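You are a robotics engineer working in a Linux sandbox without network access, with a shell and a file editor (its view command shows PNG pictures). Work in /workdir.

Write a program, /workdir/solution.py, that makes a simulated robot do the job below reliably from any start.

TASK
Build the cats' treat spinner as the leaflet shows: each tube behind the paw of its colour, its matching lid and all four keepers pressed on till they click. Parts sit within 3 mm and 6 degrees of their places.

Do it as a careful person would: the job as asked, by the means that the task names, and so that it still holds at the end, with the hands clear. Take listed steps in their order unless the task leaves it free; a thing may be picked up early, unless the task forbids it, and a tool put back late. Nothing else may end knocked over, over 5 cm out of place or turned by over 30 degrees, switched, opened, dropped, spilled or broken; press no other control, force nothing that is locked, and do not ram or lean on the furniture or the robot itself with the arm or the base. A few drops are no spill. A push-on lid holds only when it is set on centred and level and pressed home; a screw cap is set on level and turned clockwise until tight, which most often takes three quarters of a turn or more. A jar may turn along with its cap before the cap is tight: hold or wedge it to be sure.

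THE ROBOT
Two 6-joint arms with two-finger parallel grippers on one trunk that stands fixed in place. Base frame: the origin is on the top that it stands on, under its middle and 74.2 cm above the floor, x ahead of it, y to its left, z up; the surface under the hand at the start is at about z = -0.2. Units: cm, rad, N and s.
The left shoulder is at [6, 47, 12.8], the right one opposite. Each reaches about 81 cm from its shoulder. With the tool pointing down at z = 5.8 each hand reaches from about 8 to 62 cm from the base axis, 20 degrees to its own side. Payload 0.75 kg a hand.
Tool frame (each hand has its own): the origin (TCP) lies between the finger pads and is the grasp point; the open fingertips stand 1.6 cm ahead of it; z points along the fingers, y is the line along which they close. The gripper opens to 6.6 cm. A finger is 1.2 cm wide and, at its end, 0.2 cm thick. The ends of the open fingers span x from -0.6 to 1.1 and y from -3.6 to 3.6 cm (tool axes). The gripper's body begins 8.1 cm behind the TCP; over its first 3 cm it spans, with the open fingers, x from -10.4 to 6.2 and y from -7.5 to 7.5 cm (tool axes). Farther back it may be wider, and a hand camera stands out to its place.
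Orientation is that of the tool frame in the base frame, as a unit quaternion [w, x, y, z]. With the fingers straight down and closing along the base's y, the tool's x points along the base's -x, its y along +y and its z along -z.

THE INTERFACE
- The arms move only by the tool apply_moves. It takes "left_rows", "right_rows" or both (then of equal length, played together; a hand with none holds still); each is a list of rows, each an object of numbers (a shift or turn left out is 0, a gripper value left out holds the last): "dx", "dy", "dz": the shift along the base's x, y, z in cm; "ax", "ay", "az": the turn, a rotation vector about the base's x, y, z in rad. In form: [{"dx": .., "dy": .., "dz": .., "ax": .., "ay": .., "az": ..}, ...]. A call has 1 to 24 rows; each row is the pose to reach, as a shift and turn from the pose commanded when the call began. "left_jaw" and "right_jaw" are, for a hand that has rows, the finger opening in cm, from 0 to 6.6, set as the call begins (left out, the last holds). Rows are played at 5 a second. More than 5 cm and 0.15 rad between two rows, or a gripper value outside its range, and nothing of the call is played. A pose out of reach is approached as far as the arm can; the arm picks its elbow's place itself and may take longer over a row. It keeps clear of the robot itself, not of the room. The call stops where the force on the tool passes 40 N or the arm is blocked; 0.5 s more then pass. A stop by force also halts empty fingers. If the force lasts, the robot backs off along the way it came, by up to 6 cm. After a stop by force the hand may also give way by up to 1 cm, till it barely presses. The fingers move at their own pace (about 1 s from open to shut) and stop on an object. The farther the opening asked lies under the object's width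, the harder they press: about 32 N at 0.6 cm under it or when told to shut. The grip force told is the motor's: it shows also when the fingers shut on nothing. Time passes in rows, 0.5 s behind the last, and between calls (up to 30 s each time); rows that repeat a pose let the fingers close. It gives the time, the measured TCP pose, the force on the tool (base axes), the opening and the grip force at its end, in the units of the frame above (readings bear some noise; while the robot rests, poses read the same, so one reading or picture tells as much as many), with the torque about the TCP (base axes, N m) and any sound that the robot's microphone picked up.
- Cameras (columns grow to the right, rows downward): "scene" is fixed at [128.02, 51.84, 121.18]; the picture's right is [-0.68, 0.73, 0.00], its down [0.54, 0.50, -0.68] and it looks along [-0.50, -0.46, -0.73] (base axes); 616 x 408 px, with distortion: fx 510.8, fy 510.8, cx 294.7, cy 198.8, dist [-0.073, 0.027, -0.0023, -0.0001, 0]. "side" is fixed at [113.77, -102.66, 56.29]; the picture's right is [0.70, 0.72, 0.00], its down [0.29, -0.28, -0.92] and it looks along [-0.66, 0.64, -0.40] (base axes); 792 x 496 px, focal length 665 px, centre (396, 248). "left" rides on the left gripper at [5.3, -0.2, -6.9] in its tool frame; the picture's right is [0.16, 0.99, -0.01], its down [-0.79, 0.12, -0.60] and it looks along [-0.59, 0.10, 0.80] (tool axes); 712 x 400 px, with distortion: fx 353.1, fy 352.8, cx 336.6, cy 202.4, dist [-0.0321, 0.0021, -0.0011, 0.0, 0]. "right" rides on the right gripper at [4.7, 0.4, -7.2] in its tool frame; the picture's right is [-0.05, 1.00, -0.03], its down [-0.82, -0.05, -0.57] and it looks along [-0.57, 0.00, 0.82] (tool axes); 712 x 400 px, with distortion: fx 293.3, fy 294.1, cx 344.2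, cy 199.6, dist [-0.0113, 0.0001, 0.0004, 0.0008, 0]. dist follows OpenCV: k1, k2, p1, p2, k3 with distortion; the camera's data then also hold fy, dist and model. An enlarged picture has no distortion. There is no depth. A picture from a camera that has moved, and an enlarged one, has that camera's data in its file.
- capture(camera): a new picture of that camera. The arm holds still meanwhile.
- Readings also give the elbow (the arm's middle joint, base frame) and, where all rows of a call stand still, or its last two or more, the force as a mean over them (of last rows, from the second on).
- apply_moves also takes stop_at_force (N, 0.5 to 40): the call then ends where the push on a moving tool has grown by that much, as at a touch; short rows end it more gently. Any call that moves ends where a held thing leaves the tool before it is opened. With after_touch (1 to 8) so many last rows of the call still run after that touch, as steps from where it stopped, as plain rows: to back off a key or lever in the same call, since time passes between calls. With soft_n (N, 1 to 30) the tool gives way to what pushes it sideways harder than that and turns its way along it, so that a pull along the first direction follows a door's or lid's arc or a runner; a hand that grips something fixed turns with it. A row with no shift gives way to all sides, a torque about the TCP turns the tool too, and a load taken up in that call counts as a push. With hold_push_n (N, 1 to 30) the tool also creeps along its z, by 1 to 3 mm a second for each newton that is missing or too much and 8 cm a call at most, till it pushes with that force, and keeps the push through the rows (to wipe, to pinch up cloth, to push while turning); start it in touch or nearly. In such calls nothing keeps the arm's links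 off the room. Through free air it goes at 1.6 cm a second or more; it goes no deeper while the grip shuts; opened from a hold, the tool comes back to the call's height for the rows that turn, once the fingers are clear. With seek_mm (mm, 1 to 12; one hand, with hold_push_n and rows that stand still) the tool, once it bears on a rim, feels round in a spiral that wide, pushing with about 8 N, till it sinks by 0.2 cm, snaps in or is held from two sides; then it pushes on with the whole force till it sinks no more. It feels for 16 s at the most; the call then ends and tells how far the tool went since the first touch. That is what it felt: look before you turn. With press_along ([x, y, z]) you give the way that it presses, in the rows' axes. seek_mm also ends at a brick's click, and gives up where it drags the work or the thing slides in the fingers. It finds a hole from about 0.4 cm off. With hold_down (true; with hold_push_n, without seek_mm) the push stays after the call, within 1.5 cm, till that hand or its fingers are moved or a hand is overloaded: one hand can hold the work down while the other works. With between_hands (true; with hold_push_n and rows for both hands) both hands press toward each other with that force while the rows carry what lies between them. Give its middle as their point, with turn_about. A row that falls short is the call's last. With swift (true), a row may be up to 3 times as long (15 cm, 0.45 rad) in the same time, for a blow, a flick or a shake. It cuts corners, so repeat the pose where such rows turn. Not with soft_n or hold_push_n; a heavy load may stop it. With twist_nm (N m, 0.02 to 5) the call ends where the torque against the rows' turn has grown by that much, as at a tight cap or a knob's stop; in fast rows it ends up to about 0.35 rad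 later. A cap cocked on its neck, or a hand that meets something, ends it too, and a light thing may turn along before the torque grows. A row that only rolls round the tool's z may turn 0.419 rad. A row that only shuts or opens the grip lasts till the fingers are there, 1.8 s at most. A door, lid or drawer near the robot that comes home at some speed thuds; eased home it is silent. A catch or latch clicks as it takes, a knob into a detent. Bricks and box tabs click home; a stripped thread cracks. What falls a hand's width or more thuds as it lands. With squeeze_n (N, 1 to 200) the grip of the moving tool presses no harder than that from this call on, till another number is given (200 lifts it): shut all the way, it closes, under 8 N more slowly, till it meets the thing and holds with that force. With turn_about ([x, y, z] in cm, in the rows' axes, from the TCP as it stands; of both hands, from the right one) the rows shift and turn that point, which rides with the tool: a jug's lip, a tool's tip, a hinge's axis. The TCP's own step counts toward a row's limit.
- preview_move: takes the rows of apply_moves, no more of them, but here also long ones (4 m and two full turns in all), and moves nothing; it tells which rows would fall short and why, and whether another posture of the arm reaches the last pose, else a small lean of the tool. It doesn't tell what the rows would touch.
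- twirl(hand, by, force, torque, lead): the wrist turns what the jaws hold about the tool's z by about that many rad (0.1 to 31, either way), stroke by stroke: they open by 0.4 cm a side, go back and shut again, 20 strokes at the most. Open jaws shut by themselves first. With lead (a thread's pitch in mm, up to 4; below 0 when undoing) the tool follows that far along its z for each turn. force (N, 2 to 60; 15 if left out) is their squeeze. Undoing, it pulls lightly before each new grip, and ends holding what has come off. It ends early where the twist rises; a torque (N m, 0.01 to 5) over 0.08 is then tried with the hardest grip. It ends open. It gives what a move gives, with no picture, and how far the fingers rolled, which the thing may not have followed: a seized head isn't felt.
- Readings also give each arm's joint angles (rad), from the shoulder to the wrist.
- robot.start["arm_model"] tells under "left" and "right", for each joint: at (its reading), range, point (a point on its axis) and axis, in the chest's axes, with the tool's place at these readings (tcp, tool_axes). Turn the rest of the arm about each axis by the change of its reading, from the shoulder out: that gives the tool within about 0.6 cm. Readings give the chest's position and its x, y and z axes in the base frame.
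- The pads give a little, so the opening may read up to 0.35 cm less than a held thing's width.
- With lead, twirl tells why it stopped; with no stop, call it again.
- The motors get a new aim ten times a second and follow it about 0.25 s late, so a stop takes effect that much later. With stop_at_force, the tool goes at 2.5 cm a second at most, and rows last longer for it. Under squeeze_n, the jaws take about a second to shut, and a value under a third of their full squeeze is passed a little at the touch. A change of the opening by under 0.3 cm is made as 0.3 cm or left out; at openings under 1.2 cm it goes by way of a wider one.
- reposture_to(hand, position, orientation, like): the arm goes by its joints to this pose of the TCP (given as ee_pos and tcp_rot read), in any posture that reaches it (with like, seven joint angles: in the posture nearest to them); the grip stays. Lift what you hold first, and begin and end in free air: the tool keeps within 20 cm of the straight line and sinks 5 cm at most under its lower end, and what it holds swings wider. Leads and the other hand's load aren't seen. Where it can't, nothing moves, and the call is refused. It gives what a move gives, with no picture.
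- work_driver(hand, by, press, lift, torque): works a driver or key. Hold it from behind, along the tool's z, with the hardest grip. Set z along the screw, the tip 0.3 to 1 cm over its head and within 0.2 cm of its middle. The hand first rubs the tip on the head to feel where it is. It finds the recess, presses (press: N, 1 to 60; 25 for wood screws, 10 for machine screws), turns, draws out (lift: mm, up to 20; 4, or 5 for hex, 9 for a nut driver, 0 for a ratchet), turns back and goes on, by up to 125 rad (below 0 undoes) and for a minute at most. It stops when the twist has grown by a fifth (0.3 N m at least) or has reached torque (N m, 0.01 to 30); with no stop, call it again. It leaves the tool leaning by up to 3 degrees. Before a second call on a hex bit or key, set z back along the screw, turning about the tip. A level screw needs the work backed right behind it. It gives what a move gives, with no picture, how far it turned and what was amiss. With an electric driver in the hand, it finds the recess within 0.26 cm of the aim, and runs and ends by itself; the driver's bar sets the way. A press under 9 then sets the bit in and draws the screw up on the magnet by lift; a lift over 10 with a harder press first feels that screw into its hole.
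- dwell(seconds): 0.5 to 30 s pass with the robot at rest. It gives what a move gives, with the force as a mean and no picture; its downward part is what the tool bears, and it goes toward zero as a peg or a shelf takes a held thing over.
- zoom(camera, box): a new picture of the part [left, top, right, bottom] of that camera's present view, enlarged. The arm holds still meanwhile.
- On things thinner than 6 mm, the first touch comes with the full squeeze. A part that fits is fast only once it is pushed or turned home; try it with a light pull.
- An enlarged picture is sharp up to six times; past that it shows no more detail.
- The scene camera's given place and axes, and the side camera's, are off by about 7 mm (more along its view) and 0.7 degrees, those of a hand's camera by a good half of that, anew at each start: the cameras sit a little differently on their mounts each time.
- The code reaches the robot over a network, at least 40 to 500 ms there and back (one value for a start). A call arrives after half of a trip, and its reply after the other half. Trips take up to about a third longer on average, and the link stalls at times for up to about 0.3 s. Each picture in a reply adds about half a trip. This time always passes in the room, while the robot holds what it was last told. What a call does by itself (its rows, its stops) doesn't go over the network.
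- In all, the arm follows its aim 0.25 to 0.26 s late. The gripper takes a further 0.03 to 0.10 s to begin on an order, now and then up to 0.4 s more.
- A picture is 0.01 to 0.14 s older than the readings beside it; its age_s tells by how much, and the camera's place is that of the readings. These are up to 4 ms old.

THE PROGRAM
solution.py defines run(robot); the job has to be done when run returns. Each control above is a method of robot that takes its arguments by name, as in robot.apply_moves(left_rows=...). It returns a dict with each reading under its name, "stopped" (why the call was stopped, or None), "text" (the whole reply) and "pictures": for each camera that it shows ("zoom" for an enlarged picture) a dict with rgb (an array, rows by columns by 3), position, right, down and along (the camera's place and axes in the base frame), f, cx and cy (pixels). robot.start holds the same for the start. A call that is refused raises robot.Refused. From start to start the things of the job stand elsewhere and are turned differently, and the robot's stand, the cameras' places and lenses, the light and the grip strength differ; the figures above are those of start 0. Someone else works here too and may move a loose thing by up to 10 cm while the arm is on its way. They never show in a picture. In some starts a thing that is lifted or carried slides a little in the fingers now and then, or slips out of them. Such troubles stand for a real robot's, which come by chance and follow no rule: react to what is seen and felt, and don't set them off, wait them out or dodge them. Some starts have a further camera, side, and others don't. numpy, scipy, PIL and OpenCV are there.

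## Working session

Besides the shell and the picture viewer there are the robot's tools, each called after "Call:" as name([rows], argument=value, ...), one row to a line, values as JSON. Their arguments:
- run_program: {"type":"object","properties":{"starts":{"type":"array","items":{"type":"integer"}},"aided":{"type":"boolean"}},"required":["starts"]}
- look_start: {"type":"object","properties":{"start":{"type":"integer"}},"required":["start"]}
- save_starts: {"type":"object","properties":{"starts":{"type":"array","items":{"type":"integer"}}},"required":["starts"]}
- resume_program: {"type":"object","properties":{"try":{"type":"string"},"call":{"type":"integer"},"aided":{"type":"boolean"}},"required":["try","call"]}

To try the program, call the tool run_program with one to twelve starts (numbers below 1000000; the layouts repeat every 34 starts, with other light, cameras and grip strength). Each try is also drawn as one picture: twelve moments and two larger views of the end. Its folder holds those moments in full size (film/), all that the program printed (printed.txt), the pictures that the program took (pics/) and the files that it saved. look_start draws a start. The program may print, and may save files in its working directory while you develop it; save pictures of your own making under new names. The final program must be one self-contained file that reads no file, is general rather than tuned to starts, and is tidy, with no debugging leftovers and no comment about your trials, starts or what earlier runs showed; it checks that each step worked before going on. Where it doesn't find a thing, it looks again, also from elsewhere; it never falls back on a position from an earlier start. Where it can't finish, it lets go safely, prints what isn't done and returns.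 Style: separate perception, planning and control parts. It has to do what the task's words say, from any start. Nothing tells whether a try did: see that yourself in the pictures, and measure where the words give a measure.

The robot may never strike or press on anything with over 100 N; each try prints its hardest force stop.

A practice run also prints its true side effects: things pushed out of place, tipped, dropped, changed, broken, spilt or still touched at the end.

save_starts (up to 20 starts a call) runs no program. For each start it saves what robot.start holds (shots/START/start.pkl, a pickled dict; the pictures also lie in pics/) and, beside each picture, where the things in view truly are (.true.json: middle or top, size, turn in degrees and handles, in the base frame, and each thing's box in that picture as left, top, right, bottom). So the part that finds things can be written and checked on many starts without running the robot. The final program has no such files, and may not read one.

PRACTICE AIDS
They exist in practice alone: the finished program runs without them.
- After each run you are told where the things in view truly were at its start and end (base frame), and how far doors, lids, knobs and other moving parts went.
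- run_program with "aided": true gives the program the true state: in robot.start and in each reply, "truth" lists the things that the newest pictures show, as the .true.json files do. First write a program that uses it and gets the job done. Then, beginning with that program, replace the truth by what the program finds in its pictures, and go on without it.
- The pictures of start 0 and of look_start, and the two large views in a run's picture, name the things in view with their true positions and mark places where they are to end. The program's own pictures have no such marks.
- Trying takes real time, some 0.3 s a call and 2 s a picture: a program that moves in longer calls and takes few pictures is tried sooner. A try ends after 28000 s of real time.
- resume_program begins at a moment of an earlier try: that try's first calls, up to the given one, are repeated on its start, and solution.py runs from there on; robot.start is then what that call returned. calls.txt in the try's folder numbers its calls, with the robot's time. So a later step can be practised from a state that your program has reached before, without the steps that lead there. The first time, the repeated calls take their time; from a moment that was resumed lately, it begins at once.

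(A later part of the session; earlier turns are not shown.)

Call:
run_program(starts=[850022,850027,850029,850030,850033,850020])

```text
start 850022: the program ran to its end; ended at 1373 s after 1063 calls; force stops 0; side effects: none; picture: runs/059_start850022/film.png
truly, at the start (base frame, cm): spinner board middle [52.1, -17.7, 0.6], turned 93.0 degrees; slotted upright middle [43.2, -57.9, 6.2], turned -89.0 degrees; slotted upright middle [43.1, -51.6, 6.2], turned -89.0 degrees; slotted upright middle [42.9, -45.3, 6.2], turned -88.0 degrees; slotted upright middle [42.7, -39.0, 6.2], turned -89.0 degrees; treat tube middle [51.1, 26.0, 4.8], turned 155.0 degrees; treat tube middle [50.3, 19.1, 4.8], turned 131.0 degrees; treat tube middle [45.6, 11.4, 4.8], turned 144.0 degrees; black keeper middle [54.6, -57.6, 1.3], turned 91.0 degrees; black keeper middle [54.4, -51.3, 1.3], turned 91.0 degrees; black keeper middle [54.3, -45.0, 1.3], turned 91.0 degrees; black keeper middle [54.1, -38.7, 1.3], turned -89.0 degrees; tube lid middle [60.5, 18.3, 0.5], turned -29.0 degrees; tube lid middle [59.4, 25.3, 0.5], turned -174.0 degrees; tube lid middle [58.5, 5.5, 0.5], turned 20.0 degrees; treat spinner leaflet middle [18.3, -16.3, 12.4], turned 77.0 degrees
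truly, at the end (base frame, cm): spinner board middle [43.4, -17.5, 0.6], turned 109.0 degrees; slotted upright middle [46.9, -27.2, 6.5], turned 109.0 degrees; slotted upright middle [44.6, -20.7, 6.5], turned 109.0 degrees; slotted upright middle [42.3, -14.2, 6.5], turned 109.0 degrees; slotted upright middle [39.9, -7.7, 6.5], turned 109.0 degrees; treat tube middle [45.7, -24.0, 9.0], turned -70.0 degrees; treat tube middle [43.4, -17.4, 9.0], turned 109.0 degrees; treat tube middle [41.1, -10.9, 9.0], turned 110.0 degrees; black keeper middle [39.9, -7.7, 12.8], turned -70.0 degrees; black keeper middle [42.3, -14.2, 12.8], turned -71.0 degrees; black keeper middle [46.9, -27.2, 12.8], turned 109.0 degrees; black keeper middle [44.6, -20.7, 12.8], turned -71.0 degrees; tube lid middle [45.7, -24.0, 13.6], turned 50.0 degrees; tube lid middle [43.4, -17.4, 13.6], turned 177.0 degrees; tube lid middle [41.1, -10.9, 13.6], turned -35.0 degrees; green shorts middle [22.6, -75.3, 2.9], its own corners (two of the hem, then the upper outer ends) [[18.2, -79.8, -0.2], [29.3, -78.7, -0.2], [30.8, -81.0, 2.3], [17.7, -84.0, 0.1]], the middle of its top edge [31.0, -76.7, 4.2], 19% lying open

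start 850027: the program ran to its end; ended at 1017 s after 796 calls; force stops 0; side effects: none; picture: runs/059_start850027/film.png
truly, at the start (base frame, cm): spinner board middle [54.1, -2.0, 0.8], turned 1.0 degrees; slotted upright middle [48.6, -46.4, 6.8], turned -91.0 degrees; slotted upright middle [48.8, -39.7, 6.8], turned -91.0 degrees; slotted upright middle [48.9, -33.0, 6.8], turned -91.0 degrees; slotted upright middle [49.0, -26.3, 6.8], turned -91.0 degrees; treat tube middle [52.0, 40.1, 5.2], turned 169.0 degrees; treat tube middle [55.1, 33.5, 5.2], turned -139.0 degrees; treat tube middle [53.6, 22.5, 5.2], turned 93.0 degrees; black keeper middle [60.7, -46.7, 1.6], turned 89.0 degrees; black keeper middle [59.9, -37.8, 1.5], turned -94.0 degrees; black keeper middle [60.9, -33.3, 1.6], turned 89.0 degrees; black keeper middle [61.1, -26.5, 1.6], turned 89.0 degrees; tube lid middle [63.4, 36.3, 0.7], turned -52.0 degrees; tube lid middle [65.3, 29.9, 0.7], turned 27.0 degrees; tube lid middle [64.9, 23.5, 0.7], turned -75.0 degrees; green shorts middle [29.4, -64.6, 3.1], its own corners (two of the hem, then the upper outer ends) [[25.3, -69.3, 0.0], [36.3, -67.6, 0.0], [37.9, -70.0, 2.4], [24.9, -73.6, 0.3]], the middle of its top edge [37.9, -65.7, 4.4], 19% lying open
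truly, at the end (base frame, cm): spinner board middle [47.2, 1.3, 0.8], turned -44.0 degrees; slotted upright middle [44.6, 3.8, 7.1], turned -44.0 degrees; slotted upright middle [49.9, -1.3, 7.1], turned -44.0 degrees; slotted upright middle [55.2, -6.3, 7.1], turned -44.0 degrees; slotted upright middle [39.4, 8.9, 7.1], turned -44.0 degrees; treat tube middle [42.1, 6.4, 9.7], turned 136.0 degrees; treat tube middle [47.3, 1.3, 9.7], turned 136.0 degrees; treat tube middle [52.6, -3.7, 9.7], turned -44.0 degrees; black keeper middle [39.4, 8.8, 13.8], turned 136.0 degrees; black keeper middle [44.6, 3.8, 13.8], turned -44.0 degrees; black keeper middle [55.1, -6.3, 13.8], turned 136.0 degrees; black keeper middle [49.9, -1.3, 13.8], turned 136.0 degrees; tube lid middle [42.1, 6.4, 14.6], turned -82.0 degrees; tube lid middle [47.3, 1.3, 14.6], turned 27.0 degrees; tube lid middle [52.5, -3.7, 14.6], turned -59.0 degrees; green shorts middle [29.4, -64.6, 3.1], its own corners (two of the hem, then the upper outer ends) [[25.3, -69.3, 0.0], [36.3, -67.6, 0.0], [37.9, -70.0, 2.4], [24.9, -73.6, 0.3]], the middle of its top edge [37.9, -65.7, 4.4], 19% lying open

start 850029: the program ran to its end; ended at 1341 s after 1057 calls; force stops 0; side effects: none; picture: runs/059_start850029/film.png
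truly, at the start (base frame, cm): spinner board middle [48.9, -12.2, 0.6], turned 104.0 degrees; slotted upright middle [41.5, -54.9, 6.5], turned -90.0 degrees; slotted upright middle [41.6, -48.3, 6.5], turned -90.0 degrees; slotted upright middle [41.6, -41.7, 6.5], turned -90.0 degrees; slotted upright middle [41.6, -35.1, 6.5], turned -90.0 degrees; treat tube middle [41.9, 18.8, 4.9], turned -26.0 degrees; treat tube middle [45.0, 11.9, 4.9], turned -84.0 degrees; treat tube middle [38.1, 29.5, 4.9], turned -59.0 degrees; black keeper middle [53.4, -55.0, 1.4], turned 90.0 degrees; black keeper middle [53.4, -48.3, 1.4], turned 90.0 degrees; black keeper middle [53.5, -41.7, 1.4], turned -90.0 degrees; black keeper middle [53.5, -35.1, 1.4], turned -90.0 degrees; tube lid middle [53.7, 23.3, 0.4], turned 159.0 degrees; tube lid middle [54.0, 15.9, 0.4], turned -8.0 degrees; tube lid middle [50.8, 31.5, 0.4], turned -93.0 degrees; treat spinner leaflet middle [17.2, -14.8, 12.4], turned 91.0 degrees
truly, at the end (base frame, cm): spinner board middle [48.9, -12.1, 0.6], turned 104.0 degrees; slotted upright middle [46.2, -1.6, 6.8], turned -76.0 degrees; slotted upright middle [51.6, -22.6, 6.8], turned 104.0 degrees; slotted upright middle [48.0, -8.6, 6.8], turned -76.0 degrees; slotted upright middle [49.8, -15.6, 6.8], turned -75.0 degrees; treat tube middle [50.7, -19.1, 9.4], turned -75.0 degrees; treat tube middle [48.9, -12.1, 9.4], turned -75.0 degrees; treat tube middle [47.1, -5.1, 9.4], turned -76.0 degrees; black keeper middle [46.2, -1.6, 13.4], turned -76.0 degrees; black keeper middle [49.8, -15.6, 13.4], turned 105.0 degrees; black keeper middle [51.6, -22.6, 13.4], turned -76.0 degrees; black keeper middle [48.0, -8.6, 13.4], turned -77.0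 degrees; tube lid middle [50.7, -19.1, 14.2], turned -8.0 degrees; tube lid middle [48.9, -12.1, 14.2], turned -54.0 degrees; tube lid middle [47.1, -5.1, 14.2], turned -94.0 degrees; green shorts middle [25.4, -74.2, 2.8], its own corners (two of the hem, then the upper outer ends) [[21.5, -79.1, -0.2], [32.4, -77.0, -0.2], [34.2, -79.2, 2.2], [21.3, -83.4, 0.1]], the middle of its top edge [34.0, -74.9, 4.2], 19% lying open

start 850030: the program ran to its end; ended at 1116 s after 825 calls; force stops 0; side effects: none; picture: runs/059_start850030/film.png
truly, at the start (base frame, cm): spinner board middle [47.1, -8.3, 1.0], turned 92.0 degrees; slotted upright middle [49.4, -50.3, 7.0], turned -82.0 degrees; slotted upright middle [48.4, -43.7, 7.0], turned -82.0 degrees; slotted upright middle [47.4, -37.0, 7.0], turned -82.0 degrees; slotted upright middle [46.5, -30.4, 7.0], turned -82.0 degrees; treat tube middle [41.7, 21.5, 5.4], turned 69.0 degrees; treat tube middle [42.2, 11.7, 5.4], turned -55.0 degrees; treat tube middle [40.4, 28.4, 5.4], turned -162.0 degrees; black keeper middle [61.3, -48.6, 1.8], turned -94.0 degrees; black keeper middle [60.3, -42.0, 1.8], turned 98.0 degrees; black keeper middle [59.4, -35.3, 1.8], turned 98.0 degrees; black keeper middle [58.4, -28.7, 1.8], turned 98.0 degrees; tube lid middle [54.5, 20.1, 0.9], turned 101.0 degrees; tube lid middle [52.8, 28.0, 0.9], turned 59.0 degrees; tube lid middle [52.7, 12.9, 0.9], turned 40.0 degrees; green shorts middle [34.0, -71.0, 3.3], its own corners (two of the hem, then the upper outer ends) [[30.6, -76.3, 0.1], [41.3, -73.1, 0.2], [43.2, -75.2, 2.6], [30.8, -80.0, 0.2]], the middle of its top edge [42.6, -70.9, 4.5], 19% lying open
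truly, at the end (base frame, cm): spinner board middle [37.1, -8.3, 1.0], turned 99.0 degrees; slotted upright middle [35.4, 2.6, 7.3], turned -81.0 degrees; slotted upright middle [36.6, -4.7, 7.3], turned -81.0 degrees; slotted upright middle [37.6, -12.0, 7.3], turned -82.0 degrees; slotted upright middle [38.7, -19.2, 7.3], turned -82.0 degrees; treat tube middle [38.2, -15.5, 9.9], turned 99.0 degrees; treat tube middle [37.1, -8.3, 9.9], turned -81.0 degrees; treat tube middle [35.9, -1.1, 9.9], turned 99.0 degrees; black keeper middle [38.7, -19.2, 14.0], turned 98.0 degrees; black keeper middle [36.6, -4.7, 14.0], turned -81.0 degrees; black keeper middle [37.6, -12.0, 14.0], turned 98.0 degrees; black keeper middle [35.4, 2.6, 14.0], turned 99.0 degrees; tube lid middle [38.2, -15.5, 14.8], turned 63.0 degrees; tube lid middle [37.1, -8.3, 14.8], turned -21.0 degrees; tube lid middle [35.9, -1.1, 14.8], turned 18.0 degrees; green shorts middle [34.0, -71.0, 3.3], its own corners (two of the hem, then the upper outer ends) [[30.6, -76.3, 0.1], [41.3, -73.1, 0.2], [43.2, -75.2, 2.6], [30.8, -80.0, 0.2]], the middle of its top edge [42.6, -70.9, 4.5], 19% lying open

start 850033: the program ran to its end; ended at 1322 s after 899 calls; force stops 0; side effects: none; picture: runs/059_start850033/film.png
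truly, at the start (base frame, cm): spinner board middle [46.8, 2.8, 0.6], turned 4.0 degrees; slotted upright middle [43.7, -41.8, 6.5], turned 81.0 degrees; slotted upright middle [45.7, -32.8, 6.5], turned -98.0 degrees; slotted upright middle [45.4, -28.4, 6.5], turned -97.0 degrees; slotted upright middle [46.2, -21.8, 6.5], turned -97.0 degrees; treat tube middle [42.8, 20.7, 5.0], turned 5.0 degrees; treat tube middle [42.5, 35.5, 5.0], turned -64.0 degrees; treat tube middle [46.7, 28.1, 5.0], turned -40.0 degrees; black keeper middle [55.7, -43.2, 1.3], turned -7.0 degrees; black keeper middle [56.5, -36.6, 1.3], turned -7.0 degrees; black keeper middle [58.9, -27.8, 1.3], turned 100.0 degrees; black keeper middle [58.2, -23.3, 1.3], turned 83.0 degrees; tube lid middle [54.0, 27.0, 0.4], turned -157.0 degrees; tube lid middle [53.1, 36.7, 0.4], turned -28.0 degrees; tube lid middle [56.4, 19.1, 0.4], turned 68.0 degrees; treat spinner leaflet middle [19.9, 0.2, 11.9], turned 89.0 degrees
truly, at the end (base frame, cm): spinner board middle [45.4, -5.9, 0.6], turned -4.0 degrees; slotted upright middle [49.0, -6.1, 6.8], turned -4.0 degrees; slotted upright middle [41.7, -5.6, 6.8], turned 176.0 degrees; slotted upright middle [34.3, -5.1, 6.8], turned 176.0 degrees; slotted upright middle [56.3, -6.7, 6.8], turned -4.0 degrees; treat tube middle [38.1, -5.3, 9.5], turned -4.0 degrees; treat tube middle [45.4, -5.8, 9.5], turned -4.0 degrees; treat tube middle [52.7, -6.3, 9.5], turned -4.0 degrees; black keeper middle [34.3, -5.1, 13.5], turned -4.0 degrees; black keeper middle [41.8, -5.6, 13.5], turned -4.0 degrees; black keeper middle [56.3, -6.7, 13.5], turned -4.0 degrees; black keeper middle [49.0, -6.1, 13.5], turned -3.0 degrees; tube lid middle [38.1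, -5.3, 14.3], turned 159.0 degrees; tube lid middle [45.4, -5.8, 14.3], turned -76.0 degrees; tube lid middle [52.7, -6.3, 14.3], turned 140.0 degrees; green shorts middle [29.4, -64.8, 2.8], its own corners (two of the hem, then the upper outer ends) [[25.7, -69.8, -0.3], [36.6, -67.3, -0.3], [38.4, -69.5, 2.2], [25.7, -73.8, -0.1]], the middle of its top edge [38.0, -65.2, 4.1], 19% lying open

start 850020: the program ran to its end; ended at 1185 s after 879 calls; force stops 0; side effects: none; picture: runs/059_start850020/film.png
truly, at the start (base frame, cm): spinner board middle [49.1, -4.3, 0.9], turned 4.0 degrees; slotted upright middle [46.0, -46.6, 6.7], turned -93.0 degrees; slotted upright middle [45.2, -42.9, 6.7], turned -90.0 degrees; slotted upright middle [45.1, -36.4, 6.7], turned -91.0 degrees; slotted upright middle [43.6, -27.8, 6.7], turned -92.0 degrees; treat tube middle [40.5, 22.5, 5.2], turned -8.0 degrees; treat tube middle [40.8, 12.1, 5.2], turned -13.0 degrees; treat tube middle [42.8, 29.4, 5.2], turned -52.0 degrees; black keeper middle [56.9, -49.4, 1.7], turned 90.0 degrees; black keeper middle [55.1, -45.2, 1.6], turned 76.0 degrees; black keeper middle [56.8, -36.3, 1.7], turned -180.0 degrees; black keeper middle [56.8, -27.6, 1.6], turned 74.0 degrees; tube lid middle [50.2, 13.4, 0.8], turned 108.0 degrees; tube lid middle [50.6, 23.7, 0.8], turned 2.0 degrees; tube lid middle [51.0, 30.5, 0.8], turned -9.0 degrees; treat spinner tray middle [50.7, -39.6, 0.7], turned 90.0 degrees
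truly, at the end (base frame, cm): spinner board middle [34.1, -7.4, 0.9], turned -84.0 degrees; slotted upright middle [35.2, -18.0, 7.0], turned -84.0 degrees; slotted upright middle [34.5, -11.0, 7.0], turned -84.0 degrees; slotted upright middle [33.7, -3.8, 7.0], turned -84.0 degrees; slotted upright middle [32.9, 3.3, 7.0], turned -84.0 degrees; treat tube middle [33.4, -0.3, 9.6], turned -84.0 degrees; treat tube middle [34.2, -7.4, 9.6], turned -84.0 degrees; treat tube middle [34.8, -14.5, 9.6], turned -84.0 degrees; black keeper middle [33.7, -3.8, 13.5], turned -84.0 degrees; black keeper middle [35.2, -18.0, 13.5], turned 96.0 degrees; black keeper middle [32.9, 3.3, 13.5], turned -84.0 degrees; black keeper middle [34.5, -11.0, 13.5], turned 96.0 degrees; tube lid middle [33.4, -0.3, 14.3], turned 83.0 degrees; tube lid middle [34.2, -7.4, 14.3], turned -22.0 degrees; tube lid middle [34.8, -14.5, 14.3], turned -20.0 degrees; green shorts middle [27.6, -72.4, 3.2], its own corners (two of the hem, then the upper outer ends) [[23.9, -77.4, 0.1], [34.8, -74.9, 0.1], [36.6, -77.1, 2.5], [23.8, -81.3, 0.3]], the middle of its top edge [36.2, -72.8, 4.5], 19% lying open
```

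```bash
cd /workdir; grep -H "" runs/059*/printed.txt; dev/ends 059; md5sum solution.py runs/05[679]*/solution.py | cut -c1-32 | sort | uniq -c; grep -nE "#" solution.py | grep -v "=====" | cut -c1-150 | head -50; grep -niE "\b(trial|tries showed|earlier run|start [0-9]|debug|todo)\b" solution.py
```

```text
     19 42f7e23c0888147b181cd584a7210ee0
20:# Geometry
302:# Kinematics
385:# The things: their shapes at size 1 (the kit's true size is measured on the board)
391:HUES = {  # the range of the hue in degrees, as it is in the shade, and the least saturation
521:    sections = (  # z, then x near the camera, x away from it and y of the inner and outer face
570:RESTS = {  # how parts can lie on a floor: as in the spinner, on their sides, and otherwise
578:KIT = {  # kind, shape and number of the parts that are laid out on each side of the board
585:# Perception: pictures, edges, searching and fitting
880:# Perception: the robot's cameras and hands
1066:# Perception: the scene
1069:PLAIN = {"board": 0.6, "tray": 0.4}  # the merit of a thing that is plainly seen
1553:# Planning
1560:SLACKS = {"upright": 0.45, "tube": 0.45, "keeper": 0.23, "lid": 0.45}  # how far off a seat's middle
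1561:DETOURS = {"upright": 3.0, "tube": 1.5, "keeper": 1.5, "lid": 1.5}  # the cost of a stopover
1562:BEARABLE = {"tube": 3.5, "lid": 2.3}  # the most that the way to a seat should cost
1564:          (11, 0.1))  # what it costs a spot that something stands this far from it
1568:ENTRIES = {  # the degrees by which a part tips along the board's axes; its steps: ahead, up, tipped
1855:        if self.scene.sits_tight(part):  # it goes last, the inner one first, and by its ends
2146:# Control: driving an arm
2286:# Control: handling the parts
2291:PLAY = {  # how far a seated part may shift and turn when it is touched, in the board's axes
2567:# The job
2574:    STEPS, PRESSES = 24, 3  # the most that are spent on one seat
2575:    SLIDES = 4  # the most that are spent on bringing the board within reach
2576:    SETBACKS = 50  # the most troubles and vain looks for parts in all
1056:        share, camera.local = max(trials, key=lambda trial: trial[0])
1173:        frame.local = frame.mean = max(trials, key=lambda trial: trial[0])[1]
1335:        merit, camera.local = max(trials, key=lambda trial: trial[0])
1348:            merits |= {trial: self.merit([view], trial) for trial in sightings[-1]}
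1523:            trial = self.fit(views, body.tumbled(step), 0.5, 0.15)
1524:            if self.merit(views, trial) > top and self.is_free(trial):
1525:                body, top = trial, self.merit(views, trial)
```

View /workdir/view/ends.png

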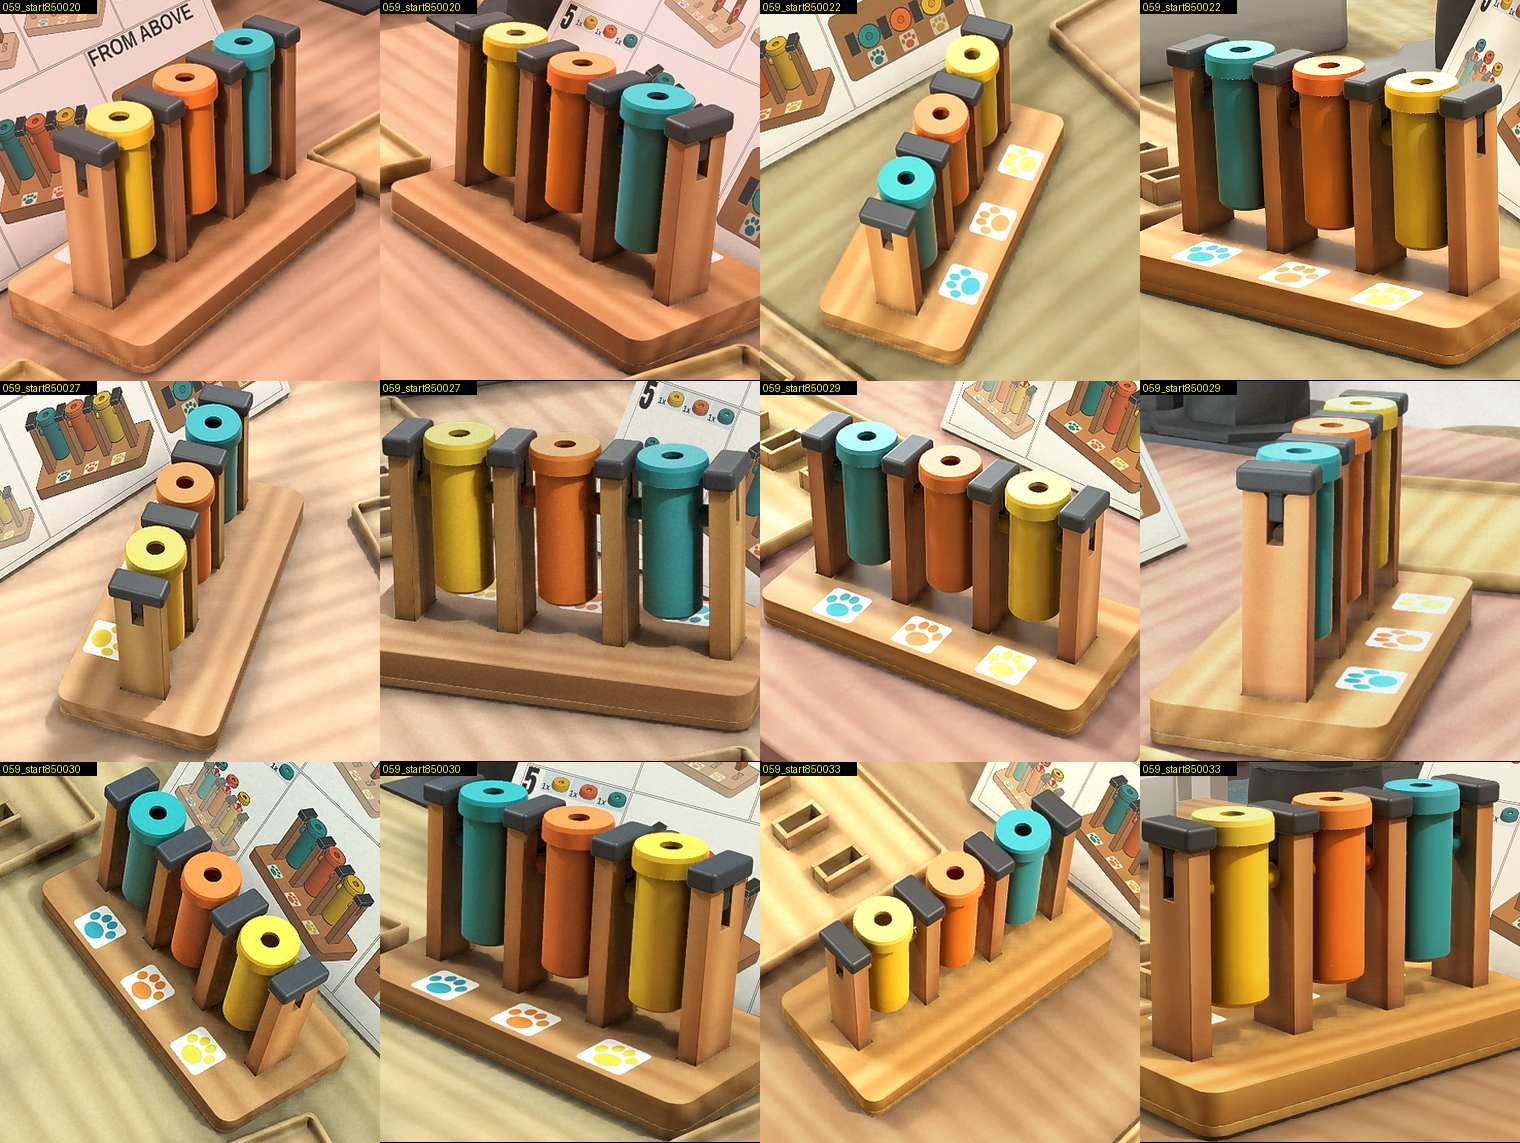

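View /workdir/runs/059_start850020/film.png

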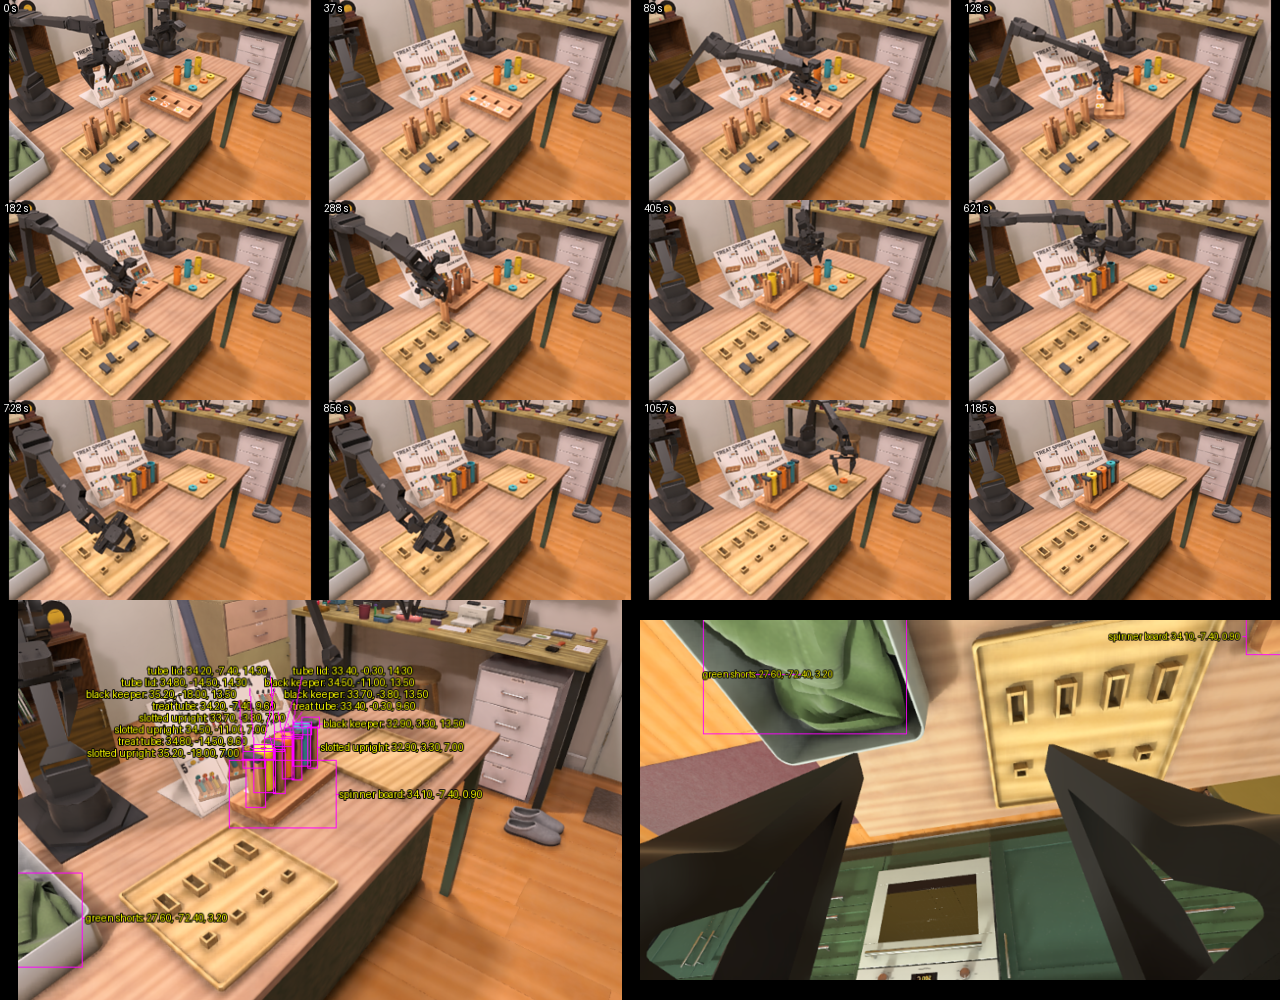

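```bash
cd /workdir; python3 - <<'E'
import cv2,glob,numpy as np
rows=[]
for s in ('850020','850033'):
    fs=sorted(glob.glob(f'runs/059_start{s}/film/*'))
    fs=[f for f in fs if f.endswith(('.png','.jpg'))]
    print(s,[f.split('/')[-1] for f in fs])
    ims=[]
    for f in (fs[1],fs[3],fs[11]):
        im=cv2.imread(f); h,w=im.shape[:2]
        ims.append(cv2.resize(im[int(.22*h):int(.75*h),int(.3*w):int(.8*w)],(600,400),interpolation=cv2.INTER_CUBIC))
    rows.append(np.hstack(ims))
cv2.imwrite('view/paws.png',np.vstack(rows))
E
```

```text
850020 ['00_0s.png', '01_37s.png', '02_89s.png', '03_128s.png', '04_182s.png', '05_288s.png', '06_405s.png', '07_621s.png', '08_728s.png', '09_856s.png', '10_1057s.png', '11_1185s.png']
850033 ['00_0s.png', '01_37s.png', '02_88s.png', '03_140s.png', '04_223s.png', '05_309s.png', '06_478s.png', '07_656s.png', '08_809s.png', '09_948s.png', '10_1170s.png', '11_1322s.png']
```

View /workdir/view/paws.png

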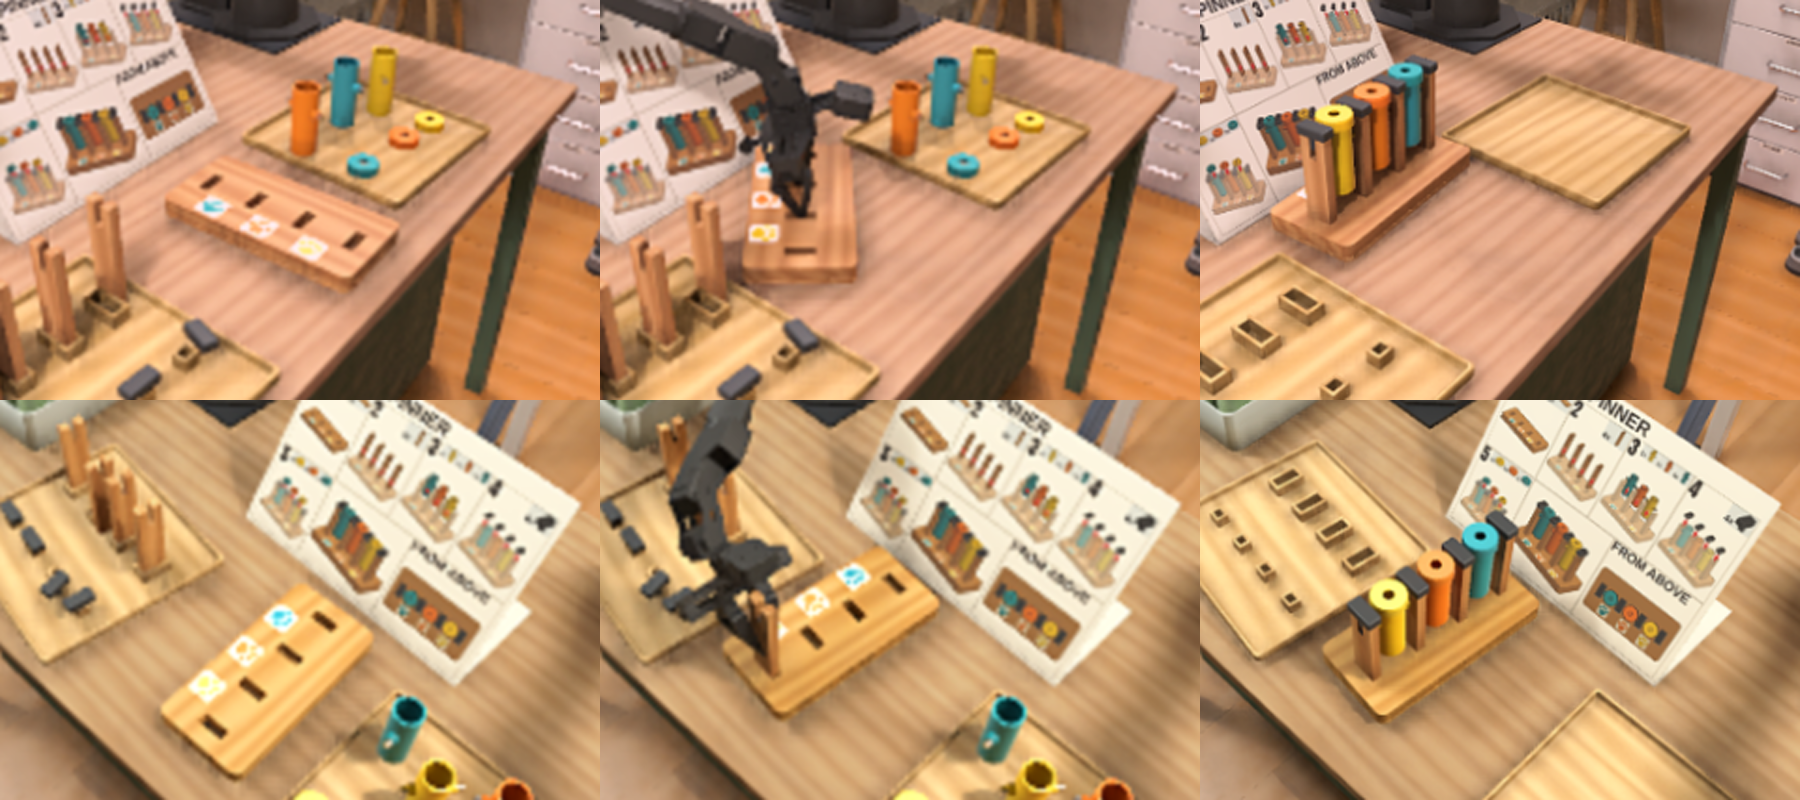

